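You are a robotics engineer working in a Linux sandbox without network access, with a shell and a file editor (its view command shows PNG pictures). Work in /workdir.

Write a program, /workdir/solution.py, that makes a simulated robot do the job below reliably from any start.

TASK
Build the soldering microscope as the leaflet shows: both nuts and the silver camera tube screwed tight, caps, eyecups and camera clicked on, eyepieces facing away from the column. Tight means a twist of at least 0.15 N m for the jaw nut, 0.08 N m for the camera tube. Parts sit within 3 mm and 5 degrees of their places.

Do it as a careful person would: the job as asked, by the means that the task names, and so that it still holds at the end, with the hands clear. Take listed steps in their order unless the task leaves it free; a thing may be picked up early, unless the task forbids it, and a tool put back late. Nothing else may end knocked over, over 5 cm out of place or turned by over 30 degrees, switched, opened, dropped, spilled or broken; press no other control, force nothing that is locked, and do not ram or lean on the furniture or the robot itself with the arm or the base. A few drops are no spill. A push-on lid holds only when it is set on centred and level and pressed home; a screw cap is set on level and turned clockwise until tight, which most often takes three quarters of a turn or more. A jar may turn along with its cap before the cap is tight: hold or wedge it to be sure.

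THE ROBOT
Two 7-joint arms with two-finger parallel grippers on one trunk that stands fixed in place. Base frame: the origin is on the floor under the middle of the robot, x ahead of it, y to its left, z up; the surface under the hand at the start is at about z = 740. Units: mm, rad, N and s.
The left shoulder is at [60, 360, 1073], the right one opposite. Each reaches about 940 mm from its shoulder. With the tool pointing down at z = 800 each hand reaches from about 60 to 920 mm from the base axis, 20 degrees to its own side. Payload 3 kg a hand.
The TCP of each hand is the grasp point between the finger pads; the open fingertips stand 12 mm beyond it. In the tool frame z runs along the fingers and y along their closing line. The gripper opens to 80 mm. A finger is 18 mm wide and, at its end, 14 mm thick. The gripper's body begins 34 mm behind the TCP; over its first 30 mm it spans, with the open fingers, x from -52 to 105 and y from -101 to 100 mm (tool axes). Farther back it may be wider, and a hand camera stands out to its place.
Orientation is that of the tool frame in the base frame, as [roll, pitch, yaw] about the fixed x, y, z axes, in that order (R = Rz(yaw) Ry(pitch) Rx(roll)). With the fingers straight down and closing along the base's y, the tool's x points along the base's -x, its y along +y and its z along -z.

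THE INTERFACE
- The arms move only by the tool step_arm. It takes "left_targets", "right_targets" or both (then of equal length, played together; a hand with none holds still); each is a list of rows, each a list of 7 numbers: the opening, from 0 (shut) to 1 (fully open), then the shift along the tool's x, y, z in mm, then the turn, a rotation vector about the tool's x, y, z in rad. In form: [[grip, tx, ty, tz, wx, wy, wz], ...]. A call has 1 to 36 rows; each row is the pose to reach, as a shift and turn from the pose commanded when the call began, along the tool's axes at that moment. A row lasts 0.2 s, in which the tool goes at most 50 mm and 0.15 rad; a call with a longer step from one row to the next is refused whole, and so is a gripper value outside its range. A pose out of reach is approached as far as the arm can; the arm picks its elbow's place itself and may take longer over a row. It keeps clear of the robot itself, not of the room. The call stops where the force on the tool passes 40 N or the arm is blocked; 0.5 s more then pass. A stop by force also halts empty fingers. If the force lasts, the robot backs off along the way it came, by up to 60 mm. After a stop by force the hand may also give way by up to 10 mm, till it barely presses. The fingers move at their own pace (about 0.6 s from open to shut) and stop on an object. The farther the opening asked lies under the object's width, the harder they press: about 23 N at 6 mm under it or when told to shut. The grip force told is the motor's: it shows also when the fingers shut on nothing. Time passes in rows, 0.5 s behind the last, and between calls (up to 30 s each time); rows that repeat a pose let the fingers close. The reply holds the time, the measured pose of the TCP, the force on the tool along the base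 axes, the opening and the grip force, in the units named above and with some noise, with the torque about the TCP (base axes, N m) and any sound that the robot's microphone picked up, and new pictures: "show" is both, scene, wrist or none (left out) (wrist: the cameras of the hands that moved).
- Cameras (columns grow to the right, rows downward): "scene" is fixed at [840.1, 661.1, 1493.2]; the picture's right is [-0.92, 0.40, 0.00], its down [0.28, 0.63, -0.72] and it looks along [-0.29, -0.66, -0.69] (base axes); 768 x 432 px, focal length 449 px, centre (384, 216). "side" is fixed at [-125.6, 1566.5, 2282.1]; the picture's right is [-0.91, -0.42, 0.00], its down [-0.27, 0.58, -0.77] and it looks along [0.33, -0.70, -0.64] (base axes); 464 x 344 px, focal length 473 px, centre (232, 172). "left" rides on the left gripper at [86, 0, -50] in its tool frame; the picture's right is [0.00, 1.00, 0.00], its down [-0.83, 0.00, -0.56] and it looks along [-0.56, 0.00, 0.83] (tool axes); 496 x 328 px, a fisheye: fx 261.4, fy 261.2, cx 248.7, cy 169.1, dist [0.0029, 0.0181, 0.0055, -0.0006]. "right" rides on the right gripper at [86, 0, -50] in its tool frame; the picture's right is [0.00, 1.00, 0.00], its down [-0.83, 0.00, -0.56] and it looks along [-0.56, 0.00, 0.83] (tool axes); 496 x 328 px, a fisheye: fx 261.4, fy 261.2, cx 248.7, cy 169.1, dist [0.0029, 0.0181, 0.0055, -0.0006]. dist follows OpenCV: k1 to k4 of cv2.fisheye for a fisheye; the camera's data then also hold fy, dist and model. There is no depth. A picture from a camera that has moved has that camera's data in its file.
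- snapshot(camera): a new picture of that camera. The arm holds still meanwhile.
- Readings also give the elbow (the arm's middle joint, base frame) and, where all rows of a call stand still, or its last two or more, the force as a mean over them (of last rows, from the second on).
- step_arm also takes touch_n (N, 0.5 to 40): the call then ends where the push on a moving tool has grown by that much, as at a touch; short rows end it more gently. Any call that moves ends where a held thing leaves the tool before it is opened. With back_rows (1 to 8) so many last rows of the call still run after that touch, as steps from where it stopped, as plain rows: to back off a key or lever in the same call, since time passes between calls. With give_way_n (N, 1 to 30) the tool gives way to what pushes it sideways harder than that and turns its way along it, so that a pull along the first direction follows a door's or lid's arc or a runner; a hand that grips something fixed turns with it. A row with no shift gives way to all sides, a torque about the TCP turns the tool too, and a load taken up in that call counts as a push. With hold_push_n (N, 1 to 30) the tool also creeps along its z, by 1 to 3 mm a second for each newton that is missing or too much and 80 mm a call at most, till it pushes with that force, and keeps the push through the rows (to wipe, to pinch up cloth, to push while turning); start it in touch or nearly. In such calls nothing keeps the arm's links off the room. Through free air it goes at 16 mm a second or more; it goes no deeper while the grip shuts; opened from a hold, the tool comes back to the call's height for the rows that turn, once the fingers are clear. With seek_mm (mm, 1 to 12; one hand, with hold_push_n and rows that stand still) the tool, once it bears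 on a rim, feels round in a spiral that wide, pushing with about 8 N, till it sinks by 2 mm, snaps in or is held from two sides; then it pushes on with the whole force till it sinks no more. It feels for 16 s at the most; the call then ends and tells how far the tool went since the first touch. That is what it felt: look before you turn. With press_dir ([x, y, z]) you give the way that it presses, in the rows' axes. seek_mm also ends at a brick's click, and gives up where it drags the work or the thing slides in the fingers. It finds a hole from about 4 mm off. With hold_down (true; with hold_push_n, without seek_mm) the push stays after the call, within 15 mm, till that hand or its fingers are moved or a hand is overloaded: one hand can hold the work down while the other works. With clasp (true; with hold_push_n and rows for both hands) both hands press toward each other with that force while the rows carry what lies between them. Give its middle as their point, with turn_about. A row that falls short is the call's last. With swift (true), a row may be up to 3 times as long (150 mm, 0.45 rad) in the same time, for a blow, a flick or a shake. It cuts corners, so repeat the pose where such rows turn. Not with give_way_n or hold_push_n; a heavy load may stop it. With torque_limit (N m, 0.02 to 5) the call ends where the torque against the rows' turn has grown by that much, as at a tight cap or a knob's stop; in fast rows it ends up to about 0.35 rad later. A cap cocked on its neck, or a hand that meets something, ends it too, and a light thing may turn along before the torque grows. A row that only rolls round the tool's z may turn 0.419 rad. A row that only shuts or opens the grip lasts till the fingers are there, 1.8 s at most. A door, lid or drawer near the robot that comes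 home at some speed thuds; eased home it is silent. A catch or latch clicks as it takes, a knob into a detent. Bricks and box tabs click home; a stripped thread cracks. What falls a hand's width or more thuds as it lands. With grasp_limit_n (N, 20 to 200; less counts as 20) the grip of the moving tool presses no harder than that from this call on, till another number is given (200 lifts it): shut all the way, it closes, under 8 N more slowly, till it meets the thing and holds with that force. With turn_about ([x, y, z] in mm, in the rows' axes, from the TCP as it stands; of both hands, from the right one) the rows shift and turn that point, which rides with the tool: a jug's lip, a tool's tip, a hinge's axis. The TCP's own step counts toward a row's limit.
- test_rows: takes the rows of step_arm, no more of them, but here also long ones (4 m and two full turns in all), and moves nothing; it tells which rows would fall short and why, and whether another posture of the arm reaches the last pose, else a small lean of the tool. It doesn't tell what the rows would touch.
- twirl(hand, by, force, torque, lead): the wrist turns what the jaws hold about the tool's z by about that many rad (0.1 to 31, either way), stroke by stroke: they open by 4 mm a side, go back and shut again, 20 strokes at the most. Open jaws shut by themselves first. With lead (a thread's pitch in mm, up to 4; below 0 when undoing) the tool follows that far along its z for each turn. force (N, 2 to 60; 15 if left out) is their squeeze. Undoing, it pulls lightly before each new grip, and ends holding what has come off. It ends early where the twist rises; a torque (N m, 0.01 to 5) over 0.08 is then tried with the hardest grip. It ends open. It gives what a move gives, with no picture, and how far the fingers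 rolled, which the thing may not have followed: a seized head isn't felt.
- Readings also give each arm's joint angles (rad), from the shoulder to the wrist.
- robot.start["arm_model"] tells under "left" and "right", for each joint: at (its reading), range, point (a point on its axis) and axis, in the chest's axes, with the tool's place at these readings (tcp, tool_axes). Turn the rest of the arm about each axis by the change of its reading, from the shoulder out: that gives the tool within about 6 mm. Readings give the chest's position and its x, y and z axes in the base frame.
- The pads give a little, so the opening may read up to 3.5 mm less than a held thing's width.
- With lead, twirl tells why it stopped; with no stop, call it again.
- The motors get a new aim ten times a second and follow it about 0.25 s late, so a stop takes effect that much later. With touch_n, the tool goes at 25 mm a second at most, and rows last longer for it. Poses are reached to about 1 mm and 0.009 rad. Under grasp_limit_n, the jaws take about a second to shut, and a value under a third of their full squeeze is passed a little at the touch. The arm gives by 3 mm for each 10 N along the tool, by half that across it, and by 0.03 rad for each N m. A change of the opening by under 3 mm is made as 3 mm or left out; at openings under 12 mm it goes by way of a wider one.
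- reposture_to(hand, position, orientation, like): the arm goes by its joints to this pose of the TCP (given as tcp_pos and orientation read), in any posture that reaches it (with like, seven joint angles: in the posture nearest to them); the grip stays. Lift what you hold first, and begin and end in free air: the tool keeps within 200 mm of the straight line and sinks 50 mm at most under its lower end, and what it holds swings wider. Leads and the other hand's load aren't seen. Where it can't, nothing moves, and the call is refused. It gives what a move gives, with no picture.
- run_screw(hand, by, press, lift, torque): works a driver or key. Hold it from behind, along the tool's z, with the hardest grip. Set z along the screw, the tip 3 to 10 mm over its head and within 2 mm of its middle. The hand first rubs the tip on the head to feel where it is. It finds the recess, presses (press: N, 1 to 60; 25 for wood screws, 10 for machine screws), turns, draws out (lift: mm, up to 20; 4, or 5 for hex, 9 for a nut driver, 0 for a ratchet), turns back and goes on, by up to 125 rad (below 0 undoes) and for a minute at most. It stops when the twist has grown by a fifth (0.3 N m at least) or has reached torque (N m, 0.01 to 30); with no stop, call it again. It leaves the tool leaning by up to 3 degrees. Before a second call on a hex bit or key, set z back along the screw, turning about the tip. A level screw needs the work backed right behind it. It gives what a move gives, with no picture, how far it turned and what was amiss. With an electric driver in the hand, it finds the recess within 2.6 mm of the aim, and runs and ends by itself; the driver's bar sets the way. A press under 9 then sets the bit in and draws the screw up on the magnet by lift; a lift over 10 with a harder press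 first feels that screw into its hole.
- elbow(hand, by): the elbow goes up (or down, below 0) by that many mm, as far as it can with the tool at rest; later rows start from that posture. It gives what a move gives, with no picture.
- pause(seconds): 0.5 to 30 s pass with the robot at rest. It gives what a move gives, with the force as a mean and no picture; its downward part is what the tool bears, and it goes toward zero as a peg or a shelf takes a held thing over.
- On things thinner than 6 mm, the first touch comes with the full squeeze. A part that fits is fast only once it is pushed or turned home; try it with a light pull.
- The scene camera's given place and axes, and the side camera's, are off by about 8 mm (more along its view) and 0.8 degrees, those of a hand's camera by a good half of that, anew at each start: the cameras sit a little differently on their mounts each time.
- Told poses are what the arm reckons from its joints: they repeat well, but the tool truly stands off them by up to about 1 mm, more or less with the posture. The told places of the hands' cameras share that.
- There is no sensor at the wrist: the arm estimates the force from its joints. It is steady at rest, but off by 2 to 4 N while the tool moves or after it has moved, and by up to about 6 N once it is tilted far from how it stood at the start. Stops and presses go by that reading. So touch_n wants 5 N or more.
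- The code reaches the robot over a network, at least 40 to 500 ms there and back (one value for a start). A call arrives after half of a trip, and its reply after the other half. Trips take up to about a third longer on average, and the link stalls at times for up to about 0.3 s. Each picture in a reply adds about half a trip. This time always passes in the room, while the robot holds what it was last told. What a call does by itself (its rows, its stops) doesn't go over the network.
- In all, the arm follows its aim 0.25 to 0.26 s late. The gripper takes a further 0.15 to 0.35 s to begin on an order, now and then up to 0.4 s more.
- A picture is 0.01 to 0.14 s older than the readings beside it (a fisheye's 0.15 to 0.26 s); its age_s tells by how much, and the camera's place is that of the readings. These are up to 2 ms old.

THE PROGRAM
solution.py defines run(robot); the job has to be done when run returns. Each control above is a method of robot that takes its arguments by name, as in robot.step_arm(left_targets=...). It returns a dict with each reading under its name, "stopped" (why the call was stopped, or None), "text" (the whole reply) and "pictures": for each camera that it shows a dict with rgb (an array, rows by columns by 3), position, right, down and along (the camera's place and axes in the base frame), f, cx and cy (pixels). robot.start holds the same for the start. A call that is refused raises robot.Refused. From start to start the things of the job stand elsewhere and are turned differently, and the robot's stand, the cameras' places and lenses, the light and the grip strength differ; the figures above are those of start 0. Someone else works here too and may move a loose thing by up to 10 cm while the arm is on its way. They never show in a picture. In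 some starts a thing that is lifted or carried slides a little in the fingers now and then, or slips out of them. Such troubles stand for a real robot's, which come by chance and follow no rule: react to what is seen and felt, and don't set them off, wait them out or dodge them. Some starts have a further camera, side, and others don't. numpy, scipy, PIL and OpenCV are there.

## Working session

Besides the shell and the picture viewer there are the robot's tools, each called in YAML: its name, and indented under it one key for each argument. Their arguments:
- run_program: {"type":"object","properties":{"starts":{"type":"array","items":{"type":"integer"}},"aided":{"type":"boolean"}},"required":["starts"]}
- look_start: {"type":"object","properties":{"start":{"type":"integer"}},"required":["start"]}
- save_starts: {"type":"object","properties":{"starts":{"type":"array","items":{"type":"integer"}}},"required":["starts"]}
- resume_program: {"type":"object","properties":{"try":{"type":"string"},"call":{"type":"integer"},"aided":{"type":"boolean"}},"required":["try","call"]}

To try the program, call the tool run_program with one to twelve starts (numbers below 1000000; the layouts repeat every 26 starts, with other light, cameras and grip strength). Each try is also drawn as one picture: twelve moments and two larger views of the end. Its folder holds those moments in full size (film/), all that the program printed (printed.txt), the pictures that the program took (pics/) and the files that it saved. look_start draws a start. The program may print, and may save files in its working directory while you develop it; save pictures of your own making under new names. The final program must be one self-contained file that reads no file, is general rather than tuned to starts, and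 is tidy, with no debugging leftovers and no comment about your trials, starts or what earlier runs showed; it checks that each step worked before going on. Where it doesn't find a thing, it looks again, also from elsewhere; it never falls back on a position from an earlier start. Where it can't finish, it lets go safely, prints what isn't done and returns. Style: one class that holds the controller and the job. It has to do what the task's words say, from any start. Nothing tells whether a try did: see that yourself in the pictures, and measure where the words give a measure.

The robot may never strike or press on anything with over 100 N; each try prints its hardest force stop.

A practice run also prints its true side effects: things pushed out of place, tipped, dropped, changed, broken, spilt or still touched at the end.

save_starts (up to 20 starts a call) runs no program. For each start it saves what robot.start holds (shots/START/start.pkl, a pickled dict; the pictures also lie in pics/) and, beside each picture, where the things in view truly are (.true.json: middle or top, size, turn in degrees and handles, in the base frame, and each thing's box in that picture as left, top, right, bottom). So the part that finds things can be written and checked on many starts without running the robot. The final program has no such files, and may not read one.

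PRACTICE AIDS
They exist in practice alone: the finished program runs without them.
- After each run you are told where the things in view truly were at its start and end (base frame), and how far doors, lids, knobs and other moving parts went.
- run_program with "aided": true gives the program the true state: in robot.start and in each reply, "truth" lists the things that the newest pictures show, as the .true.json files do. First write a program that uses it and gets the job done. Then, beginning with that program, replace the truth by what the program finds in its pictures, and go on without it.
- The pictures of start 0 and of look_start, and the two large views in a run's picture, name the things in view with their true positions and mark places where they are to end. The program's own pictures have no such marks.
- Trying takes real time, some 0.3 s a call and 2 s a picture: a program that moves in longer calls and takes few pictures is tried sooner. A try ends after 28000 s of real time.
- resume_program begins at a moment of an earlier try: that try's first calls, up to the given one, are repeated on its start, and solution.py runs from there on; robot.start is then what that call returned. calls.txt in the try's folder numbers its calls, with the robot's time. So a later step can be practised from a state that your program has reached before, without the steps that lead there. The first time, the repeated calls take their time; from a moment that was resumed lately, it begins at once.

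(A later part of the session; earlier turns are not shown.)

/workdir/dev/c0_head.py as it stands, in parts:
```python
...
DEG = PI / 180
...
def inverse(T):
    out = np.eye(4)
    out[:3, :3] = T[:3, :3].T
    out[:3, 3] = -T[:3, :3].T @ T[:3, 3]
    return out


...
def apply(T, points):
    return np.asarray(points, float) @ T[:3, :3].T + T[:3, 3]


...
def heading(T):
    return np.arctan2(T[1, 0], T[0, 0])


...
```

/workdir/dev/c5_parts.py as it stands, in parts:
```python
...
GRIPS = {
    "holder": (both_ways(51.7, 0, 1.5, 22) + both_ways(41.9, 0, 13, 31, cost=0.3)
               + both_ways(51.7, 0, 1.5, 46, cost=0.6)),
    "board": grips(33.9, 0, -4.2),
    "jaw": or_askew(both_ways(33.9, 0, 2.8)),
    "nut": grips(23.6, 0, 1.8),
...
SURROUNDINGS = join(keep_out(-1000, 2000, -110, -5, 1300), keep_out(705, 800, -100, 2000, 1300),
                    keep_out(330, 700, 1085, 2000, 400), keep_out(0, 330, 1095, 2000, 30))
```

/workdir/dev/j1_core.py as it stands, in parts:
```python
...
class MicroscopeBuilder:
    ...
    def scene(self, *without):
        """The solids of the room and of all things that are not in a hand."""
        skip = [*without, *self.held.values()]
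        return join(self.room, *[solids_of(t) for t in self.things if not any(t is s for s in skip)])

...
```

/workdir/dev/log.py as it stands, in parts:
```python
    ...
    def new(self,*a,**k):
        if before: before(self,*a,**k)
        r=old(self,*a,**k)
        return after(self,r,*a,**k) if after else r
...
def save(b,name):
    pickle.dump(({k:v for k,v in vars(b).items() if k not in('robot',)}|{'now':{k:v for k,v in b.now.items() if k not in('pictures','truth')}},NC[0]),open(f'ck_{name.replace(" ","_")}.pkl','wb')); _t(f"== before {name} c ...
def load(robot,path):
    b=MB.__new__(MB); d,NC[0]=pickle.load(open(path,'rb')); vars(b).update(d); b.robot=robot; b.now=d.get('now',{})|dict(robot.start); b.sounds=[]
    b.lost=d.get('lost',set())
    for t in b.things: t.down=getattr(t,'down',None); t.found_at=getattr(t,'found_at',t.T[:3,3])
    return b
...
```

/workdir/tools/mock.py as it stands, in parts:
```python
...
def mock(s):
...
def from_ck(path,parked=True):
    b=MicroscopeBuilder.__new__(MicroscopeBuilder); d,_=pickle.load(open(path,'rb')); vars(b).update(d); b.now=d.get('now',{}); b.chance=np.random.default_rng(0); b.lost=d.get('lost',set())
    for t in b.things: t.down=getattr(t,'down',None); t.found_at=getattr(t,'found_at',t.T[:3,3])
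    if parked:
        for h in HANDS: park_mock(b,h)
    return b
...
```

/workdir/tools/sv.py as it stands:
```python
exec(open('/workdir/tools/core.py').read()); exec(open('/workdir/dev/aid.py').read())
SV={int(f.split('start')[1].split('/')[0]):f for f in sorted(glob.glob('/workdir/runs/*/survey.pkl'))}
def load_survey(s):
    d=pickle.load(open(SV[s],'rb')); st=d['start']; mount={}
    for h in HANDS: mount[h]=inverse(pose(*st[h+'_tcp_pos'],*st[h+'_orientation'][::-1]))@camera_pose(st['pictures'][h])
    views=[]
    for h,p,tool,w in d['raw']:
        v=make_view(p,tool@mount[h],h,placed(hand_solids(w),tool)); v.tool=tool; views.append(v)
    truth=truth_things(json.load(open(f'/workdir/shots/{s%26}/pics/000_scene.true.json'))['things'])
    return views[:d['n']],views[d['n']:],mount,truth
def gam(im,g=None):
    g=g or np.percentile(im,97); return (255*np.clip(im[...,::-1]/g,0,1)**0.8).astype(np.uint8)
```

run_program:
  starts: [117,118,119]

```text
start 117: the program ran to its end; ended at 2068 s after 1039 calls; force stops 0; side effects: none; picture: runs/038_start117/film.png
truly, at the start (base frame, mm): microscope base middle [641.0, -34.0, 775.0], turned -84.0 degrees; board holder middle [684.0, 326.0, 758.0], turned 145.0 degrees; phone circuit board middle [511.0, 115.0, 754.0], turned -78.0 degrees; holder jaw middle [611.0, 140.0, 745.0], turned -145.0 degrees; holder jaw middle [518.0, 327.0, 745.0], turned -106.0 degrees; square column middle [851.0, 61.0, 845.0], turned -111.0 degrees; height sleeve middle [579.0, -176.0, 775.0], turned 51.0 degrees; focus arm middle [847.0, 271.0, 769.0], turned 177.0 degrees; ring light middle [713.0, -437.0, 758.0], turned -72.0 degrees; objective lens middle [519.0, -315.0, 754.0], turned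 -62.0 degrees; microscope head middle [749.0, -267.0, 806.0], turned -68.0 degrees; eyepiece middle [875.0, -60.0, 763.0], turned -69.0 degrees; eyepiece middle [588.0, -326.0, 763.0], turned -171.0 degrees; jaw nut middle [513.0, -202.0, 747.0], turned -119.0 degrees; jaw nut middle [680.0, -173.0, 747.0], turned -110.0 degrees; column cap middle [496.0, 205.0, 748.0], turned -141.0 degrees
truly, at the end (base frame, mm): microscope base middle [641.0, -34.0, 775.0], turned -84.0 degrees; board holder middle [616.0, -36.0, 778.0], turned 95.0 degrees; phone circuit board middle [616.0, -35.0, 780.0], turned -85.0 degrees; holder jaw middle [613.0, 7.0, 785.0], turned 95.0 degrees; holder jaw middle [620.0, -78.0, 785.0], turned -85.0 degrees; square column middle [725.0, -25.0, 860.0], turned -84.0 degrees; height sleeve middle [725.0, -25.0, 845.0], turned 56.0 degrees; focus arm middle [662.0, -30.0, 908.0], turned -84.0 degrees; ring light middle [615.0, -34.0, 886.0], turned 6.0 degrees; objective lens middle [614.0, -34.0, 901.0], turned -39.0 degrees; microscope head middle [601.0, -35.0, 956.0], turned -86.0 degrees; eyepiece middle [558.0, -7.0, 1012.0], turned -82.0 degrees; eyepiece middle [563.0, -69.0, 1012.0], turned -111.0 degrees; jaw nut middle [621.0, -83.0, 797.0], turned -74.0 degrees; jaw nut middle [612.0, 11.0, 797.0], turned -102.0 degrees; column cap middle [724.0, -24.0, 956.0], turned -175.0 degrees
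#50 SEARCH ['jaw'] [517. 323.]; #58 SEARCH ['jaw'] [607. 385.]; #66 SEARCH ['jaw'] [612. 320.]; #74 SEARCH ['jaw'] [608. 138.]; #92 ASIDE eyepiece [577. 245.]; #341 SCREWED first nut 3 -2.5; #472 SCREWED second nut 3 -2.9; #753 SCREWED tube 3 -0.5; #886 slid cup [1 0 7]; #886 not in: first cup; #901 not in: first cup; #916 not in: first cup; #931 not in: first cup; #933 TROUBLE it does not go on; #933 ASIDE cup [467. -65.]
calls 1039 clock 2067.9 cpu 313

start 118: the program ran to its end; ended at 300 s after 136 calls; force stops 0; side effects: none; picture: runs/038_start118/film.png
truly, at the start (base frame, mm): microscope base middle [750.0, 49.0, 775.0], turned -92.0 degrees; board holder middle [595.0, 357.0, 758.0], turned -89.0 degrees; phone circuit board middle [561.0, 174.0, 754.0], turned -76.0 degrees; holder jaw middle [520.0, 334.0, 745.0], turned -31.0 degrees; holder jaw middle [601.0, 535.0, 745.0], turned -113.0 degrees; square column middle [854.0, 196.0, 845.0], turned -103.0 degrees; height sleeve middle [749.0, 206.0, 775.0], turned -125.0 degrees; focus arm middle [816.0, 359.0, 769.0], turned -119.0 degrees; ring light middle [832.0, -322.0, 758.0], turned 51.0 degrees; objective lens middle [642.0, -146.0, 754.0], turned 170.0 degrees; microscope head middle [812.0, -143.0, 806.0], turned -127.0 degrees; eyepiece middle [544.0, -259.0, 763.0], turned -111.0 degrees; eyepiece middle [570.0, -14.0, 763.0], turned 109.0 degrees; jaw nut middle [558.0, 78.0, 747.0], turned 54.0 degrees; jaw nut middle [522.0, -32.0, 747.0], turned 95.0 degrees; column cap middle [655.0, 258.0, 748.0], turned -111.0 degrees
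truly, at the end (base frame, mm): microscope base middle [750.0, 49.0, 775.0], turned -92.0 degrees; board holder middle [725.0, 50.0, 778.0], turned -92.0 degrees; phone circuit board middle [725.0, 50.0, 780.0], turned -92.0 degrees; holder jaw middle [723.0, 6.0, 785.0], turned -92.0 degrees; holder jaw middle [601.0, 535.0, 745.0], turned -113.0 degrees; square column middle [854.0, 196.0, 845.0], turned -103.0 degrees; height sleeve middle [749.0, 206.0, 775.0], turned -125.0 degrees; focus arm middle [816.0, 359.0, 769.0], turned -119.0 degrees; ring light middle [832.0, -322.0, 758.0], turned 51.0 degrees; objective lens middle [642.0, -146.0, 754.0], turned 170.0 degrees; microscope head middle [812.0, -143.0, 806.0], turned -127.0 degrees; eyepiece middle [544.0, -259.0, 763.0], turned -111.0 degrees; eyepiece middle [570.0, -14.0, 763.0], turned 109.0 degrees; jaw nut middle [558.0, 78.0, 747.0], turned 54.0 degrees; jaw nut middle [522.0, -32.0, 747.0], turned 95.0 degrees; column cap middle [655.0, 258.0, 748.0], turned -111.0 degrees
Stopped, as no hand can get at the jaw. Not done: second jaw, first nut, second nut, column, sleeve, arm, cap, ring, lens, head, tube, camera, first eyepiece, second eyepiece, first cup, second cup.
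#49 SEARCH ['jaw'] [523. 332.]; #134 TROUBLE no hand can get at the jaw; #134 TROUBLE no hand can get at the jaw; #134 TROUBLE no hand can get at the jaw; #134 TROUBLE no hand can get at the jaw; #134 TROUBLE no hand can get at the jaw; #134 TROUBLE no hand can get at the jaw
calls 136 clock 299.6 cpu 78

start 119: the program ran to its end; ended at 1714 s after 904 calls; force stops 0; side effects: none; picture: runs/038_start119/film.png
truly, at the start (base frame, mm): microscope base middle [626.0, 69.0, 775.0], turned -93.0 degrees; board holder middle [665.0, 357.0, 758.0], turned -87.0 degrees; phone circuit board middle [447.0, 239.0, 754.0], turned -88.0 degrees; holder jaw middle [470.0, 337.0, 745.0], turned 70.0 degrees; holder jaw middle [413.0, 398.0, 745.0], turned -113.0 degrees; square column middle [725.0, 219.0, 845.0], turned -85.0 degrees; height sleeve middle [756.0, 300.0, 775.0], turned -114.0 degrees; focus arm middle [841.0, 105.0, 769.0], turned -174.0 degrees; ring light middle [790.0, -304.0, 758.0], turned 142.0 degrees; objective lens middle [537.0, -266.0, 754.0], turned 119.0 degrees; microscope head middle [716.0, -162.0, 806.0], turned -91.0 degrees; eyepiece middle [556.0, 259.0, 763.0], turned -105.0 degrees; eyepiece middle [492.0, -163.0, 763.0], turned 166.0 degrees; jaw nut middle [471.0, 41.0, 747.0], turned 2.0 degrees; jaw nut middle [560.0, -131.0, 747.0], turned 41.0 degrees; column cap middle [561.0, 388.0, 748.0], turned -139.0 degrees
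truly, at the end (base frame, mm): microscope base middle [626.0, 69.0, 775.0], turned -93.0 degrees; board holder middle [601.0, 70.0, 778.0], turned -93.0 degrees; phone circuit board middle [601.0, 70.0, 780.0], turned 87.0 degrees; holder jaw middle [598.0, 27.0, 785.0], turned -93.0 degrees; holder jaw middle [603.0, 112.0, 785.0], turned 87.0 degrees; square column middle [710.0, 66.0, 860.0], turned -93.0 degrees; height sleeve middle [711.0, 65.0, 845.0], turned -161.0 degrees; focus arm middle [647.0, 69.0, 908.0], turned -93.0 degrees; ring light middle [600.0, 71.0, 886.0], turned -136.0 degrees; objective lens middle [601.0, 72.0, 901.0], turned 134.0 degrees; microscope head middle [589.0, 73.0, 956.0], turned -93.0 degrees; eyepiece middle [550.0, 107.0, 1012.0], turned -146.0 degrees; eyepiece middle [547.0, 45.0, 1012.0], turned 125.0 degrees; jaw nut middle [598.0, 23.0, 797.0], turned 44.0 degrees; jaw nut middle [603.0, 117.0, 797.0], turned 62.0 degrees; column cap middle [709.0, 66.0, 956.0], turned 177.0 degrees
#50 SEARCH ['jaw'] [471. 341.]; #285 SCREWED first nut 3 -2.5; #409 SCREWED second nut 3 -2.1; #521 slid cap [ 2 -2 -8]; #539 TROUBLE the ring is not where it was; #539 SEARCH ['ring'] [ 789. -304.]; #545 SEARCH ['ring'] [ 748. -335.]; #732 SCREWED tube 3 -1.7
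calls 904 clock 1713.7 cpu 234
```

View /workdir/runs/038_start118/film.png

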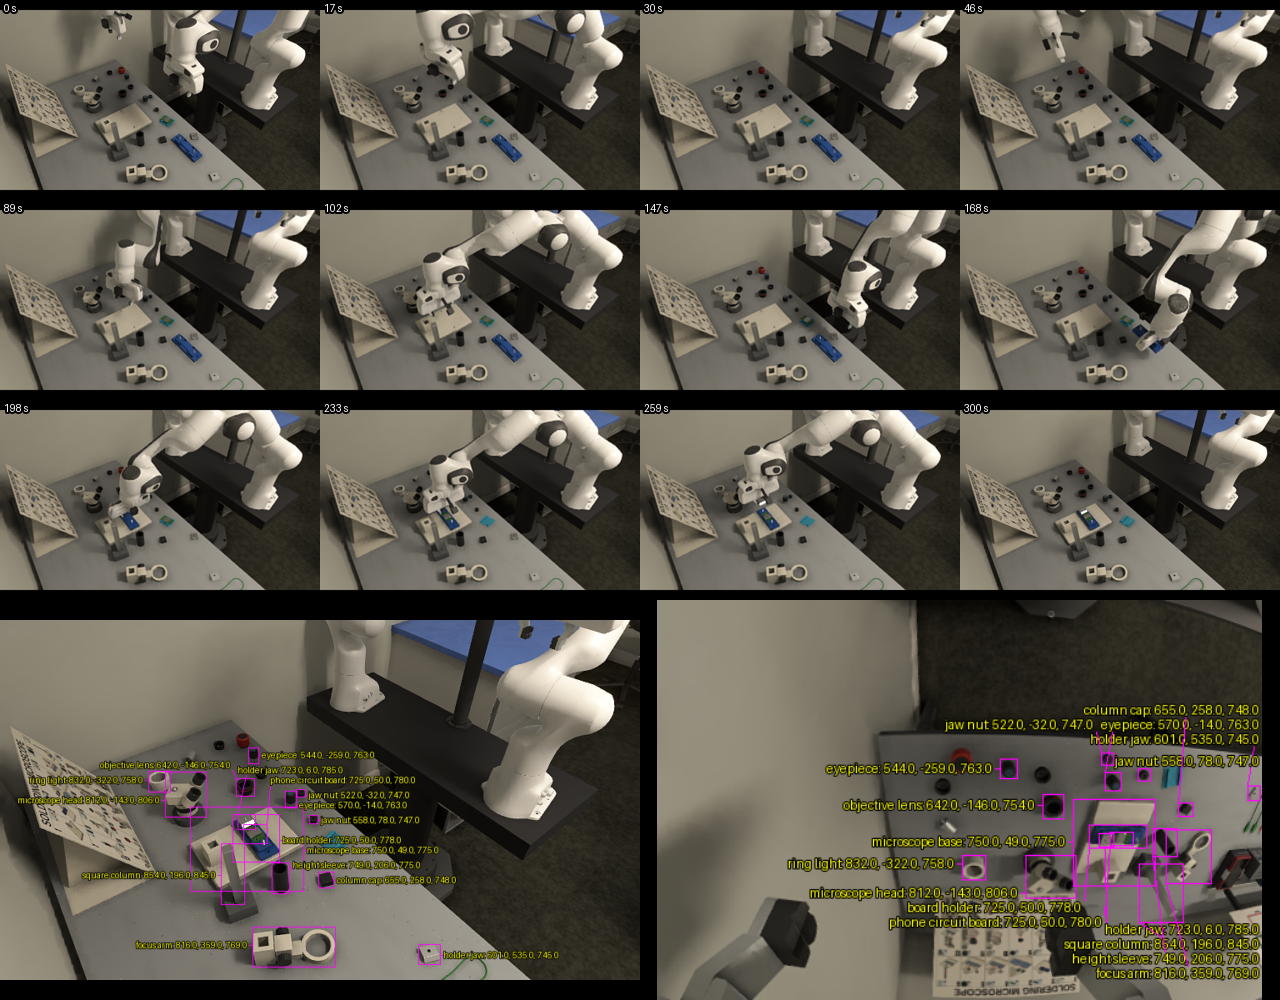

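```bash
cd /workdir; cat tools/tr.sh; tools/tr.sh 038_start117 868 933 210 | head -120
```

```text
#!/bin/bash
# tr.sh run from to : trace between call numbers
awk -v a=$2 -v b=$3 '/^  #[0-9]+ /{n=substr($1,2)+0} n>=a&&n<=b' runs/$1/trace.txt | sed -e 's/  */ /g' -e 's/ t=[0-9.]*//' -e 's/step_ //' -e "s/\['show'\]/L/" -e 's/\[\] //' -e 's/ err \[.*//' -e 's/stops so far.*//' -e 's/the commanded pose.*//' | cut -c1-${4:-170}
 #868 l p=[467.3 -63.8 772.5] F=[ 0.4 -0.3 -1.7] Tz=-0.26 w=23.5 g=4.9 
 #869 l p=[466.7 -64.8 826.6] F=[ 0.3 0.3 -0.9] Tz=-0.22 w=23.5 g=5.3 
 #870 l L p=[466.9 -64.6 826.4] F=[-0.2 0.1 -1. ] Tz=-0.21 w=23.5 g=4.5 
 [352] gauge cup sup 0.38 seen 175 move [-0.07 -0.13 -0.03 0.07 0.18 -0.02]
 [353] gauge cup sup 0.40 seen 167 move [-0.49 -0.29 0.09 0.04 0.08 -0.01]
 [354] gauge cup sup 0.40 seen 166 move [-0.47 -0.29 0.07 0.03 0.13 -0.01]
 #871 repos l p=[467.4 -63.9 989.7] F=[ 0.4 0.5 -1.1] Tz=-0.34 w=23.5 g=4.9 
 #872 repos l p=[ 467.8 -64. 1170.1] F=[ 0.8 0.6 -2.1] Tz=-0.08 w=23.5 g=4.6 
 #873 repos l p=[ 513.2 -75.9 1083.5] F=[-0.5 0.6 -1.2] Tz=-0.06 w=23.5 g=5.7 
 #874 l L p=[ 513.1 -76. 1083.2] F=[-0.4 -0.3 -0.5] Tz=0.01 w=23.5 g=5.2 
 #875 l L p=[ 464.6 -94.1 1047.3] F=[ 0.3 0.2 -0.3] Tz=0.0 w=23.5 g=5.3 
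 #876 l L p=[ 502. -154.8 1069.3] F=[ 0.3 -0.2 -1.1] Tz=-0.08 w=23.5 g=5.0 
 #877 l p=[ 512.8 -74.9 1083.4] F=[ 0.8 -0.7 -0.6] Tz=-0.18 w=23.5 g=5.4 
 [355] gauge cup sup 0.32 seen 490 move [ 0.01 -0.21 -0.21 -0.19 0.73 0.06]
 [356] gauge cup sup 0.36 seen 482 move [ 2.16 -0.57 -1.98 -0.56 2.45 0.16]
 [357] gauge cup sup 0.36 seen 501 move [ 3.03 -0.69 -2.54 -0.68 2.67 0.19]
* slid cup [ 3. -2.5 2.7]
 [358] locate_work head+eyepiece sup 0.56 seen 423 move [ 0.29 0.13 0.59 0.04 -0.16 -0.07]
 [359] locate_work head+eyepiece sup 0.56 seen 429 move [ 0.3 0.11 0.58 0.05 -0.17 8.86]
 [360] locate_work head+eyepiece sup 0.56 seen 427 move [ 0.29 0.16 0.59 0.05 -0.17 -8.98]
 [361] locate_work head+eyepiece sup 0.06 seen 418 move [-0.26 -0.28 0. 0.11 -0.27 6.25]
 [362] locate_work head+eyepiece sup 0.05 seen 457 move [ 1.09 -0.13 0.07 -0.03 0.33 4.87]
 [363] line_up eyepiece sup 0.68 seen 264 move [-0.06 0.02 0.07 -0.05 0. 0. ]
 #878 l p=[ 534.2 -75.5 1050.8] F=[-0.5 0.1 -0.7] Tz=0.07 w=30.4 g=23.5 
 #879 l L p=[ 534. -75.5 1051.2] F=[-0.7 0. -0.4] Tz=0.05 w=35.2 g=26.0 
 [364] gauge cup sup 0.37 seen 223 move [-0.09 -0.05 0.07 -0.18 -0.13 0.04]
 [365] gauge cup sup 0.39 seen 219 move [-0.9 -0.06 0.6 -0.17 -0.32 0.05]
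 [366] gauge cup sup 0.39 seen 219 move [-0.91 -0.06 0.62 -0.17 -0.33 0.05]
 #880 l ['touch_n'] p=[ 539.6 -75.8 1044.3] F=[-1.7 0. 0.1] Tz=0.01 w=35.2 g=26.0 
 #881 l ['touch_n'] p=[ 540.6 -76.5 1043. ] F=[-0.9 -0.5 -0.3] Tz=-0.02 w=35.2 g=26.1 stopped in row 5 (left hand): touch
 #882 l p=[ 540.2 -75.2 1043.1] F=[ 0.6 0.8 -0.5] Tz=-0.11 w=35.2 g=25.9 
 #883 l L p=[ 540.2 -75.3 1043. ] F=[ 0.6 0.9 -0.4] Tz=-0.1 w=35.2 g=26.5 
 [367] gauge cup sup 0.35 seen 202 move [-0.01 -0.04 0.12 -0.05 0.53 0. ]
 [368] gauge cup sup 0.40 seen 193 move [-0.4 -0.1 0.34 0.06 1.89 -0.03]
 [369] gauge cup sup 0.39 seen 193 move [-0.43 -0.1 0.36 0.07 1.89 -0.03]
 #884 l ['hold_push_n', 'press_dir', 'seek_mm'] p=[ 541.8 -77.1 1040.5] F=[-2.4 -2.1 6. ] Tz=-0.25 w=35.2 g=26.0 the left tool went since the first touch: [1.1, -0.8, -2.1]
 #885 l p=[ 541.2 -76.6 1040.2] F=[-0.9 -3.1 4.3] Tz=-0.11 w=35.2 g=25.9 
 #886 l L p=[ 540.9 -76.7 1039.9] F=[-1.6 -3. 4.1] Tz=-0.1 w=35.2 g=26.7 
 [370] gauge cup sup 0.17 seen 206 move [-0.06 0.01 -0.18 -0.11 -0.7 0.04]
 [371] gauge cup sup 0.40 seen 153 move [ 0.59 -0.08 0.2 -0.06 6.28 0.02]
 [372] gauge cup sup 0.41 seen 154 move [ 0.53 -0.05 0.17 0.02 6.7 -0.01]
* slid cup [0.5 0.2 6.7]
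* inserted False [-0.53 0.6 5.89 0.46 7.09 -1.6 ] []
 #887 l p=[ 533.6 -75.1 1049.5] F=[ 0.7 0.8 -0.9] Tz=-0.21 w=35.2 g=25.8 
 #888 l p=[ 512.2 -77.6 1078.4] F=[ 0. -0.2 -1.7] Tz=-0.04 w=35.2 g=26.0 
 #889 l L p=[ 512.3 -77.7 1078.9] F=[-0.7 -0.1 -0.6] Tz=-0.1 w=35.2 g=25.6 
 #890 l L p=[ 463.1 -94.5 1042.4] F=[ 0.3 -0.2 -1.1] Tz=0.01 w=35.2 g=26.2 
 #891 l L p=[ 499.8 -156.5 1062.9] F=[ 0.8 -0.3 -1.3] Tz=-0.06 w=35.2 g=26.5 
 #892 l p=[ 512.5 -77.5 1079.1] F=[-0.4 -0.2 -1.1] Tz=-0.17 w=35.2 g=26.4 
 [373] gauge cup sup 0.39 seen 475 move [-0.37 -0.05 0.18 -0.07 0.21 0.02]
 [374] gauge cup sup 0.43 seen 472 move [-1.74 0.05 0.99 -0.03 0.01 0.02]
 [375] gauge cup sup 0.44 seen 467 move [-2.19 0.14 1.29 0.03 -0.12 -0.01]
 [376] locate_work head+eyepiece sup 0.56 seen 380 move [ 0.73 -0.32 0.17 -0.14 -0.03 4.22]
 [377] locate_work head+eyepiece sup 0.12 seen 412 move [-0.56 -1.27 -1.24 -0.08 -0.41 9.88]
 [378] locate_work head+eyepiece sup 0.56 seen 378 move [ 0.71 -0.27 0.17 -0.14 -0.05 -4.68]
 [379] locate_work head+eyepiece sup 0.07 seen 394 move [-1.86 -0. -0.33 -0.06 -0.2 3.23]
 [380] locate_work head+eyepiece sup 0.50 seen 380 move [ 0.05 0.71 0.22 -0.37 -0.22 -12.39]
 [381] line_up eyepiece sup 0.70 seen 252 move [-0.02 0.03 0.02 -0.06 0. -0. ]
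 #893 l p=[ 539.2 -79.8 1049.3] F=[-1.1 -0.7 -0.5] Tz=-0.09 w=35.2 g=26.0 
 #894 l L p=[ 539.4 -79.7 1049.4] F=[ 0.2 -0.5 -0.9] Tz=-0.05 w=35.2 g=26.1 
 [382] gauge cup sup 0.44 seen 154 move [-0.03 -0.01 0.04 -0.14 -0.04 0.06]
 [383] gauge cup sup 0.47 seen 151 move [-1.38 0.06 0.91 -0.14 -0.17 0.07]
 [384] gauge cup sup 0.49 seen 151 move [-2.24 0.19 1.45 -0.08 -0.35 0.04]
 #895 l ['touch_n'] p=[ 544.2 -79.1 1043.7] F=[-0.6 -1.3 2. ] Tz=-0.11 w=35.2 g=26.3 
 #896 l ['touch_n'] p=[ 545.3 -79.4 1043.4] F=[0.8 0.7 0.2] Tz=-0.16 w=35.2 g=25.5 stopped in row 4 (left hand): touch
 #897 l p=[ 545. -79.5 1043.1] F=[0.3 0.6 1.1] Tz=-0.19 w=35.2 g=25.6 
 #898 l L p=[ 545. -79.5 1043.1] F=[-0.1 0.6 1.1] Tz=-0.19 w=35.2 g=26.0 
 [385] gauge cup sup 0.52 seen 141 move [ 0.04 0. 0.11 0.14 0.52 -0.07]
 [386] gauge cup sup 0.52 seen 137 move [ 0.92 -0.09 -0.23 0.12 1.14 -0.07]
 [387] gauge cup sup 0.52 seen 138 move [ 1.52 -0.15 -0.6 0.11 1.28 -0.07]
 #899 l ['hold_push_n', 'press_dir', 'seek_mm'] p=[ 547. -80.4 1042.6] F=[-3.5 -2.4 6.2] Tz=-0.25 w=35.2 g=26.2 the left tool went since the first touch: [1.9, -0.9, -0.2]
 #900 l p=[ 547. -80.1 1042.7] F=[-3. -3.1 3. ] Tz=-0.16 w=35.2 g=26.2 
 #901 l L p=[ 546.8 -80.1 1042.7] F=[-1.2 -2.4 2.4] Tz=-0.16 w=35.2 g=25.6 
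 [388] gauge cup sup 0.47 seen 135 move [ 0.06 0.02 0.15 0.04 0.82 -0.02]
 [389] gauge cup sup 0.52 seen 136 move [ 0.6 0. -0.09 0.15 2.66 -0.09]
 [390] gauge cup sup 0.51 seen 136 move [ 0.73 0.01 -0.25 0.2 3.11 -0.11]
* inserted False [-1.85 0.55 5.74 -0.17 1.21 -0.72] []
 #902 l p=[ 539.5 -80.7 1053.1] F=[ 1.2 0.1 -1.3] Tz=-0.29 w=35.2 g=25.6 
 #903 l p=[ 517.6 -84.6 1082.5] F=[ 1. 1. -1.5] Tz=-0.16 w=35.2 g=25.9 
 #904 l L p=[ 517.5 -84.5 1082.8] F=[ 0.4 0.6 -0.3] Tz=-0.22 w=35.2 g=25.8 
 #905 l L p=[ 451.1 -78.9 1035.8] F=[0.7 0. 0.7] Tz=0.01 w=35.2 g=26.1 
 #906 l L p=[ 512.1 -164.2 1068.1] F=[ 0.2 -0.1 -0.8] Tz=-0.07 w=35.2 g=26.4 
 #907 l p=[ 517. -85.2 1083.5] F=[ 0.5 -0.6 -1.6] Tz=-0.14 w=35.2 g=25.7 
 [391] gauge cup sup 0.25 seen 457 move [ 0.06 0.02 0.02 0.24 1.27 -0.13]
 [392] gauge cup sup 0.35 seen 407 move [-2.58 0.31 1.44 0.46 2.73 -0.26]
 [393] gauge cup sup 0.35 seen 413 move [-2.81 0.35 1.58 0.49 2.66 -0.27]
* slid cup [-2.8 1.6 2.7]
 [394] locate_work head+eyepiece sup 0.59 seen 372 move [ 0.22 -0.02 0.11 -0.02 -0. 3.45]
 [395] locate_work head+eyepiece sup 0.58 seen 366 move [ 0.24 -0.05 0.07 0.01 0. 12.35]
 [396] locate_work head+eyepiece sup 0.59 seen 370 move [ 0.21 -0.01 0.11 -0.03 -0. -5.49]
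 [397] locate_work head+eyepiece sup 0.06 seen 338 move [-0.32 -0.28 -0.6 0.13 -0.15 1.88]
 [398] locate_work head+eyepiece sup 0.27 seen 355 move [ -0.92 1.93 -0.21 -0.23 -0.37 -11.28]
 [399] line_up eyepiece sup 0.67 seen 275 move [ 0. 0.01 0.01 -0.01 -0.05 -0. ]
 #908 l p=[ 544.2 -82.3 1052.9] F=[-0.5 0. -0.3] Tz=-0.07 w=35.2 g=26.5 
 #909 l L p=[ 544.2 -82.2 1052.7] F=[-0.5 -0.2 -0.5] Tz=-0.07 w=35.2 g=25.6 
 [400] gauge cup sup 0.47 seen 141 move [-0.03 0.05 0.01 0.09 -0.05 -0.05]
 [401] gauge cup sup 0.47 seen 138 move [-0.27 0.12 0.15 0.08 -0.13 -0.05]
 [402] gauge cup sup 0.47 seen 138 move [-0.29 0.12 0.16 0.09 -0.13 -0.05]
 #910 l ['touch_n'] p=[ 548. -81.5 1044.7] F=[ 0.3 0.4 -0.8] Tz=-0.09 w=35.2 g=25.6 
 #911 l ['touch_n'] p=[ 548.7 -81.8 1043.9] F=[-0.5 -0.6 -0.6] Tz=-0.24 w=35.2 g=25.9 stopped in row 5 (left hand): touch
 #912 l p=[ 548.7 -81.7 1043.9] F=[-0.4 -0.5 -0.5] Tz=-0.22 w=35.2 g=26.1 
 #913 l L p=[ 548.7 -81.7 1043.9] F=[-0.5 -0.6 -0.5] Tz=-0.21 w=35.2 g=25.9 
 [403] gauge cup sup 0.46 seen 114 move [-0.02 0.04 0.05 -0.04 0.4 0.02]
 [404] gauge cup sup 0.43 seen 99 move [-0.08 0.03 0.09 -0.03 2.96 0.02]
 [405] gauge cup sup 0.43 seen 100 move [-0.07 0.03 0.15 -0.06 3.19 0.04]
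 #914 l ['hold_push_n', 'press_dir', 'seek_mm'] p=[ 548.2 -82.4 1042. ] F=[-2. -3.3 7.7] Tz=-0.07 w=35.2 g=25.8 the left tool went since the first touch: [-0.6, -0.1, -1.8]
 #915 l p=[ 547.5 -82.1 1042.3] F=[-0.5 -1.9 4.3] Tz=-0.05 w=35.2 g=26.2 
 #916 l L p=[ 547.4 -82.1 1042.2] F=[-0.9 -1.8 4.2] Tz=-0.07 w=35.2 g=25.9 
 [406] gauge cup sup 0.39 seen 64 move [-0.05 0.04 -0.08 -0.04 0.08 0.02]
 [407] gauge cup sup 0.41 seen 98 move [ 0.02 0.05 -0.46 -0.13 2. 0.08]
 [408] gauge cup sup 0.40 seen 98 move [ 0.06 0.04 -0.43 -0.15 2.22 0.09]
* slid cup [ 0. -0.5 2. ]
* inserted False [ 1.37 -2.05 6.69 0.17 2.55 0.14] []
 #917 l p=[ 539.2 -82.7 1050.1] F=[ 0.5 -0.1 -1.5] Tz=-0.09 w=35.2 g=25.9 
 #918 l p=[ 517.3 -87.7 1080.6] F=[ 1.2 -0.5 -2.2] Tz=-0.08 w=35.2 g=25.7 
 #919 l L p=[ 517.3 -87.7 1080.9] F=[ 1. -0.5 -1.2] Tz=-0.05 w=35.2 g=26.2 
 #920 l L p=[ 451.1 -86.8 1033.8] F=[ 1.7 -0.2 -0.7] Tz=-0.03 w=35.2 g=25.9 
 #921 l L p=[ 517.1 -168. 1066.8] F=[ 0.1 -0.4 -1.3] Tz=-0.25 w=35.2 g=25.8 
 #922 l p=[ 517.3 -88.1 1080.8] F=[ 0.2 -1.6 -1.1] Tz=-0.25 w=35.2 g=25.7 
 [409] gauge cup sup 0.40 seen 342 move [-0.19 0.07 0.09 0.14 0.11 -0.09]
```

```bash
cd /workdir; export OMP_NUM_THREADS=1 OPENBLAS_NUM_THREADS=1; cat tools/mock.py | cut -c1-200; cat > /tmp/t.py <<'EOF'
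exec(open('/workdir/tools/mock.py').read())
for f in sorted(glob.glob('/workdir/runs/03[358]_*/ck_holder.pkl')):
    b=from_ck(f,False); C=b.room[1]['T']@inverse(SURROUNDINGS[0]['T'])
    P=np.array([apply(inverse(C),t.T[:3,3]) for t in b.things if t.kind in GRIPS]); K=[t.kind for t in b.things if t.kind in GRIPS]
    i=P[:,1].argmax(); print(f.split('/')[-2],C[:2,3].round(),round(heading(C)/DEG,1),K[i],P[i,:2].round(),'minx',P[:,0].min().round(),'maxx',P[:,0].max().round(),'miny',P[:,1].min().round())
EOF
python /tmp/t.py; ls runs/038_start118/pics | head -40 | tr '\n' ' '
```

```text
exec(open('/workdir/tools/sv.py').read())
exec(compile(''.join(open(f).read() for f in sorted(glob.glob('/workdir/dev/j[0-9]_*.py'))),'jobs','exec'))
MicroscopeBuilder.note=lambda *a:None
def mock(s):
    f=f'/tmp/mock{s}.pkl'
    if s not in SV:
        return from_ck(sorted(f for k in (s,s+26,s+52,s+78) for f in glob.glob(f'/workdir/runs/*_start{k}/ck_holder.pkl')+glob.glob(f'/workdir/runs/*_start{k}/ck_make_room.pkl'))[-1])
    d=pickle.load(open(SV[s],'rb')); b=MicroscopeBuilder(SimpleNamespace(start=d['start'],Refused=KeyError))
    if os.path.exists(f):
        b.things,b.built,b.room,b.bounds,b.mount,b.hints=pickle.load(open(f,'rb'))
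    else:
        V,C,m,tr=load_survey(s); b.overview=lambda stray=0:list(V)
        def lf(h,*a):
            k=[i for i,v in enumerate(C) if v.hand==h]
            if not k: return []
            v=C.pop(k[0]); v.T=v.tool@b.mount[h]; return [v]
        b.look_from=lf
        t0=time.time(); b.survey(); print('survey',s,round(time.time()-t0),{k:np.round(b.hints[k])[:,:2].tolist() if b.hints[k] else [] for k in KIT if b.missing(k)})
        for t in b.things:
            ts=[u for u in tr if u.kind==t.kind]
            if ts:
                u=min(ts,key=lambda u:np.linalg.norm(u.T[:3,3]-t.T[:3,3])); e=np.linalg.norm(u.T[:2,3]-t.T[:2,3]); n=KIT[t.kind].turns if t.kind in KIT else 0
                a=wrap(heading(t.T)-heading(u.T),2*PI/n)/DEG if n else 0
                if e>2.5 or abs(a)>3: print('   off',t.kind,round(e,1),round(a))
        for u in tr:
            if u.kind in KIT and b.missing(u.kind) and all(np.linalg.norm(u.T[:2,3]-t.T[:2,3])>15 for t in b.things): b.add(u.kind,u.T)
        if b.missing('tube'):
            it=max(b.candidates('tube',V,b.bounds,{}),key=lambda i:i.support-1*(s==4 and i.T[0,3]<845)); b.add('tube',it.T@KIT['tube'].rest)
        pickle.dump((b.things,b.built,b.room,b.bounds,b.mount,b.hints),open(f,'wb'))
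    for h in HANDS: park_mock(b,h)
    return b
def from_ck(path,parked=True):
    b=MicroscopeBuilder.__new__(MicroscopeBuilder); d,_=pickle.load(open(path,'rb')); vars(b).update(d); b.now=d.get('now',{}); b.chance=np.random.default_rng(0); b.lost=d.get('lost',set())
    for t in b.things: t.down=getattr(t,'down',None); t.found_at=getattr(t,'found_at',t.T[:3,3])
    if parked:
        for h in HANDS: park_mock(b,h)
    return b
def park_mock(b,h):
    T=parking_pose(b.arms[h]); b.now[h+'_joint angles']=b.arms[h].at; b.now[h+'_joint angles']=b.posture(h,T,BENCH)[1]; b.now[h+'_grip_width']=50
    b.now[h+'_tcp_pos']=T[:3,3]; b.now[h+'_orientation']=Rotation.from_matrix(T[:3,:3]).as_euler('xyz')
033_start104 [ 330. -638.] 0.0 holder [211. 901.] minx 42.0 maxx 451.0 miny 114.0
033_start105 [ 320. -593.] -0.5 holder [173. 967.] minx 50.0 maxx 428.0 miny 157.0
033_start106 [ 335. -590.] 0.5 arm [369. 893.] minx 45.0 maxx 399.0 miny 122.0
033_start107 [ 380. -648.] 0.0 arm [267. 921.] minx 35.0 maxx 385.0 miny 138.0
033_start108 [ 478. -588.] 0.0 holder [149. 998.] minx 33.0 maxx 405.0 miny 147.0
033_start109 [ 322. -643.] -0.5 holder [166. 924.] minx 26.0 maxx 465.0 miny 182.0
033_start110 [ 428. -640.] 0.0 cap [ 60. 927.] minx 33.0 maxx 423.0 miny 186.0
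033_start111 [ 430. -550.] 0.0 holder [208. 906.] minx 34.0 maxx 366.0 miny 217.0
033_start112 [ 378. -538.] 0.0 holder [ 176. 1044.] minx 32.0 maxx 430.0 miny 202.0
033_start122 [ 470. -534.] -0.5 cap [ 49. 966.] minx 48.0 maxx 430.0 miny 132.0
035_start113 [ 423. -536.] -0.5 holder [239. 886.] minx 46.0 maxx 438.0 miny 175.0
035_start114 [ 419. -651.] -0.5 sleeve [425. 943.] minx 37.0 maxx 426.0 miny 182.0
035_start115 [ 473. -549.] -0.5 holder [ 145. 1008.] minx 41.0 maxx 433.0 miny 156.0
035_start116 [ 427. -591.] -0.5 sleeve [ 107. 1050.] minx 19.0 maxx 386.0 miny 217.0
038_start117 [ 430. -635.] 0.0 holder [255. 961.] minx 37.0 maxx 447.0 miny 141.0
038_start118 [ 473. -552.] -0.5 jaw [ 117. 1084.] minx 45.0 maxx 391.0 miny 156.0
038_start119 [ 375. -541.] -0.5 jaw [ 28. 936.] minx 11.0 maxx 468.0 miny 165.0
000_left.json 000_left.png 000_right.json 000_right.png 000_scene.json 000_scene.png 000_side.json 000_side.png 003_left.json 003_left.png 006_left.json 006_left.png 008_left.json 008_left.png 011_left.json 011_left.png 014_left.json 014_left.png 016_left.json 016_left.png 019_left.json 019_left.png 021_left.json 021_left.png 025_right.json 025_right.png 028_right.json 028_right.png 030_right.json 030_right.png 033_right.json 033_right.png 036_right.json 036_right.png 038_right.json 038_right.png 041_right.json 041_right.png 043_right.json 043_right.png 
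```

```bash
cd /workdir; python -c "
from PIL import Image
ims=[Image.open(f'runs/038_start118/pics/{n}_left.png').convert('RGB') for n in ('003','016','019','021')]
W=Image.new('RGB',(992,656))
for k,i in enumerate(ims): W.paste(i,(496*(k%2),328*(k//2)))
W.save('/tmp/o.png')"
python - <<'EOF'
import json,glob,pickle,numpy as np
for s in range(26):
    f=glob.glob(f'/workdir/shots/{s}/pics/*scene.true.json')
    d=json.load(open(f[0])); L=d if isinstance(d,list) else d.get('things',d)
    P=[(t['name'],t.get('middle') or t.get('top')) for t in L]
    n,p=max(P,key=lambda x:x[1][1]); print(s,n,np.round(p[:2]),end=' | ')
EOF
```

```text
Traceback (most recent call last):
  File "<stdin>", line 6, in <module>
  File "<stdin>", line 6, in <lambda>
TypeError: 'NoneType' object is not subscriptable
```

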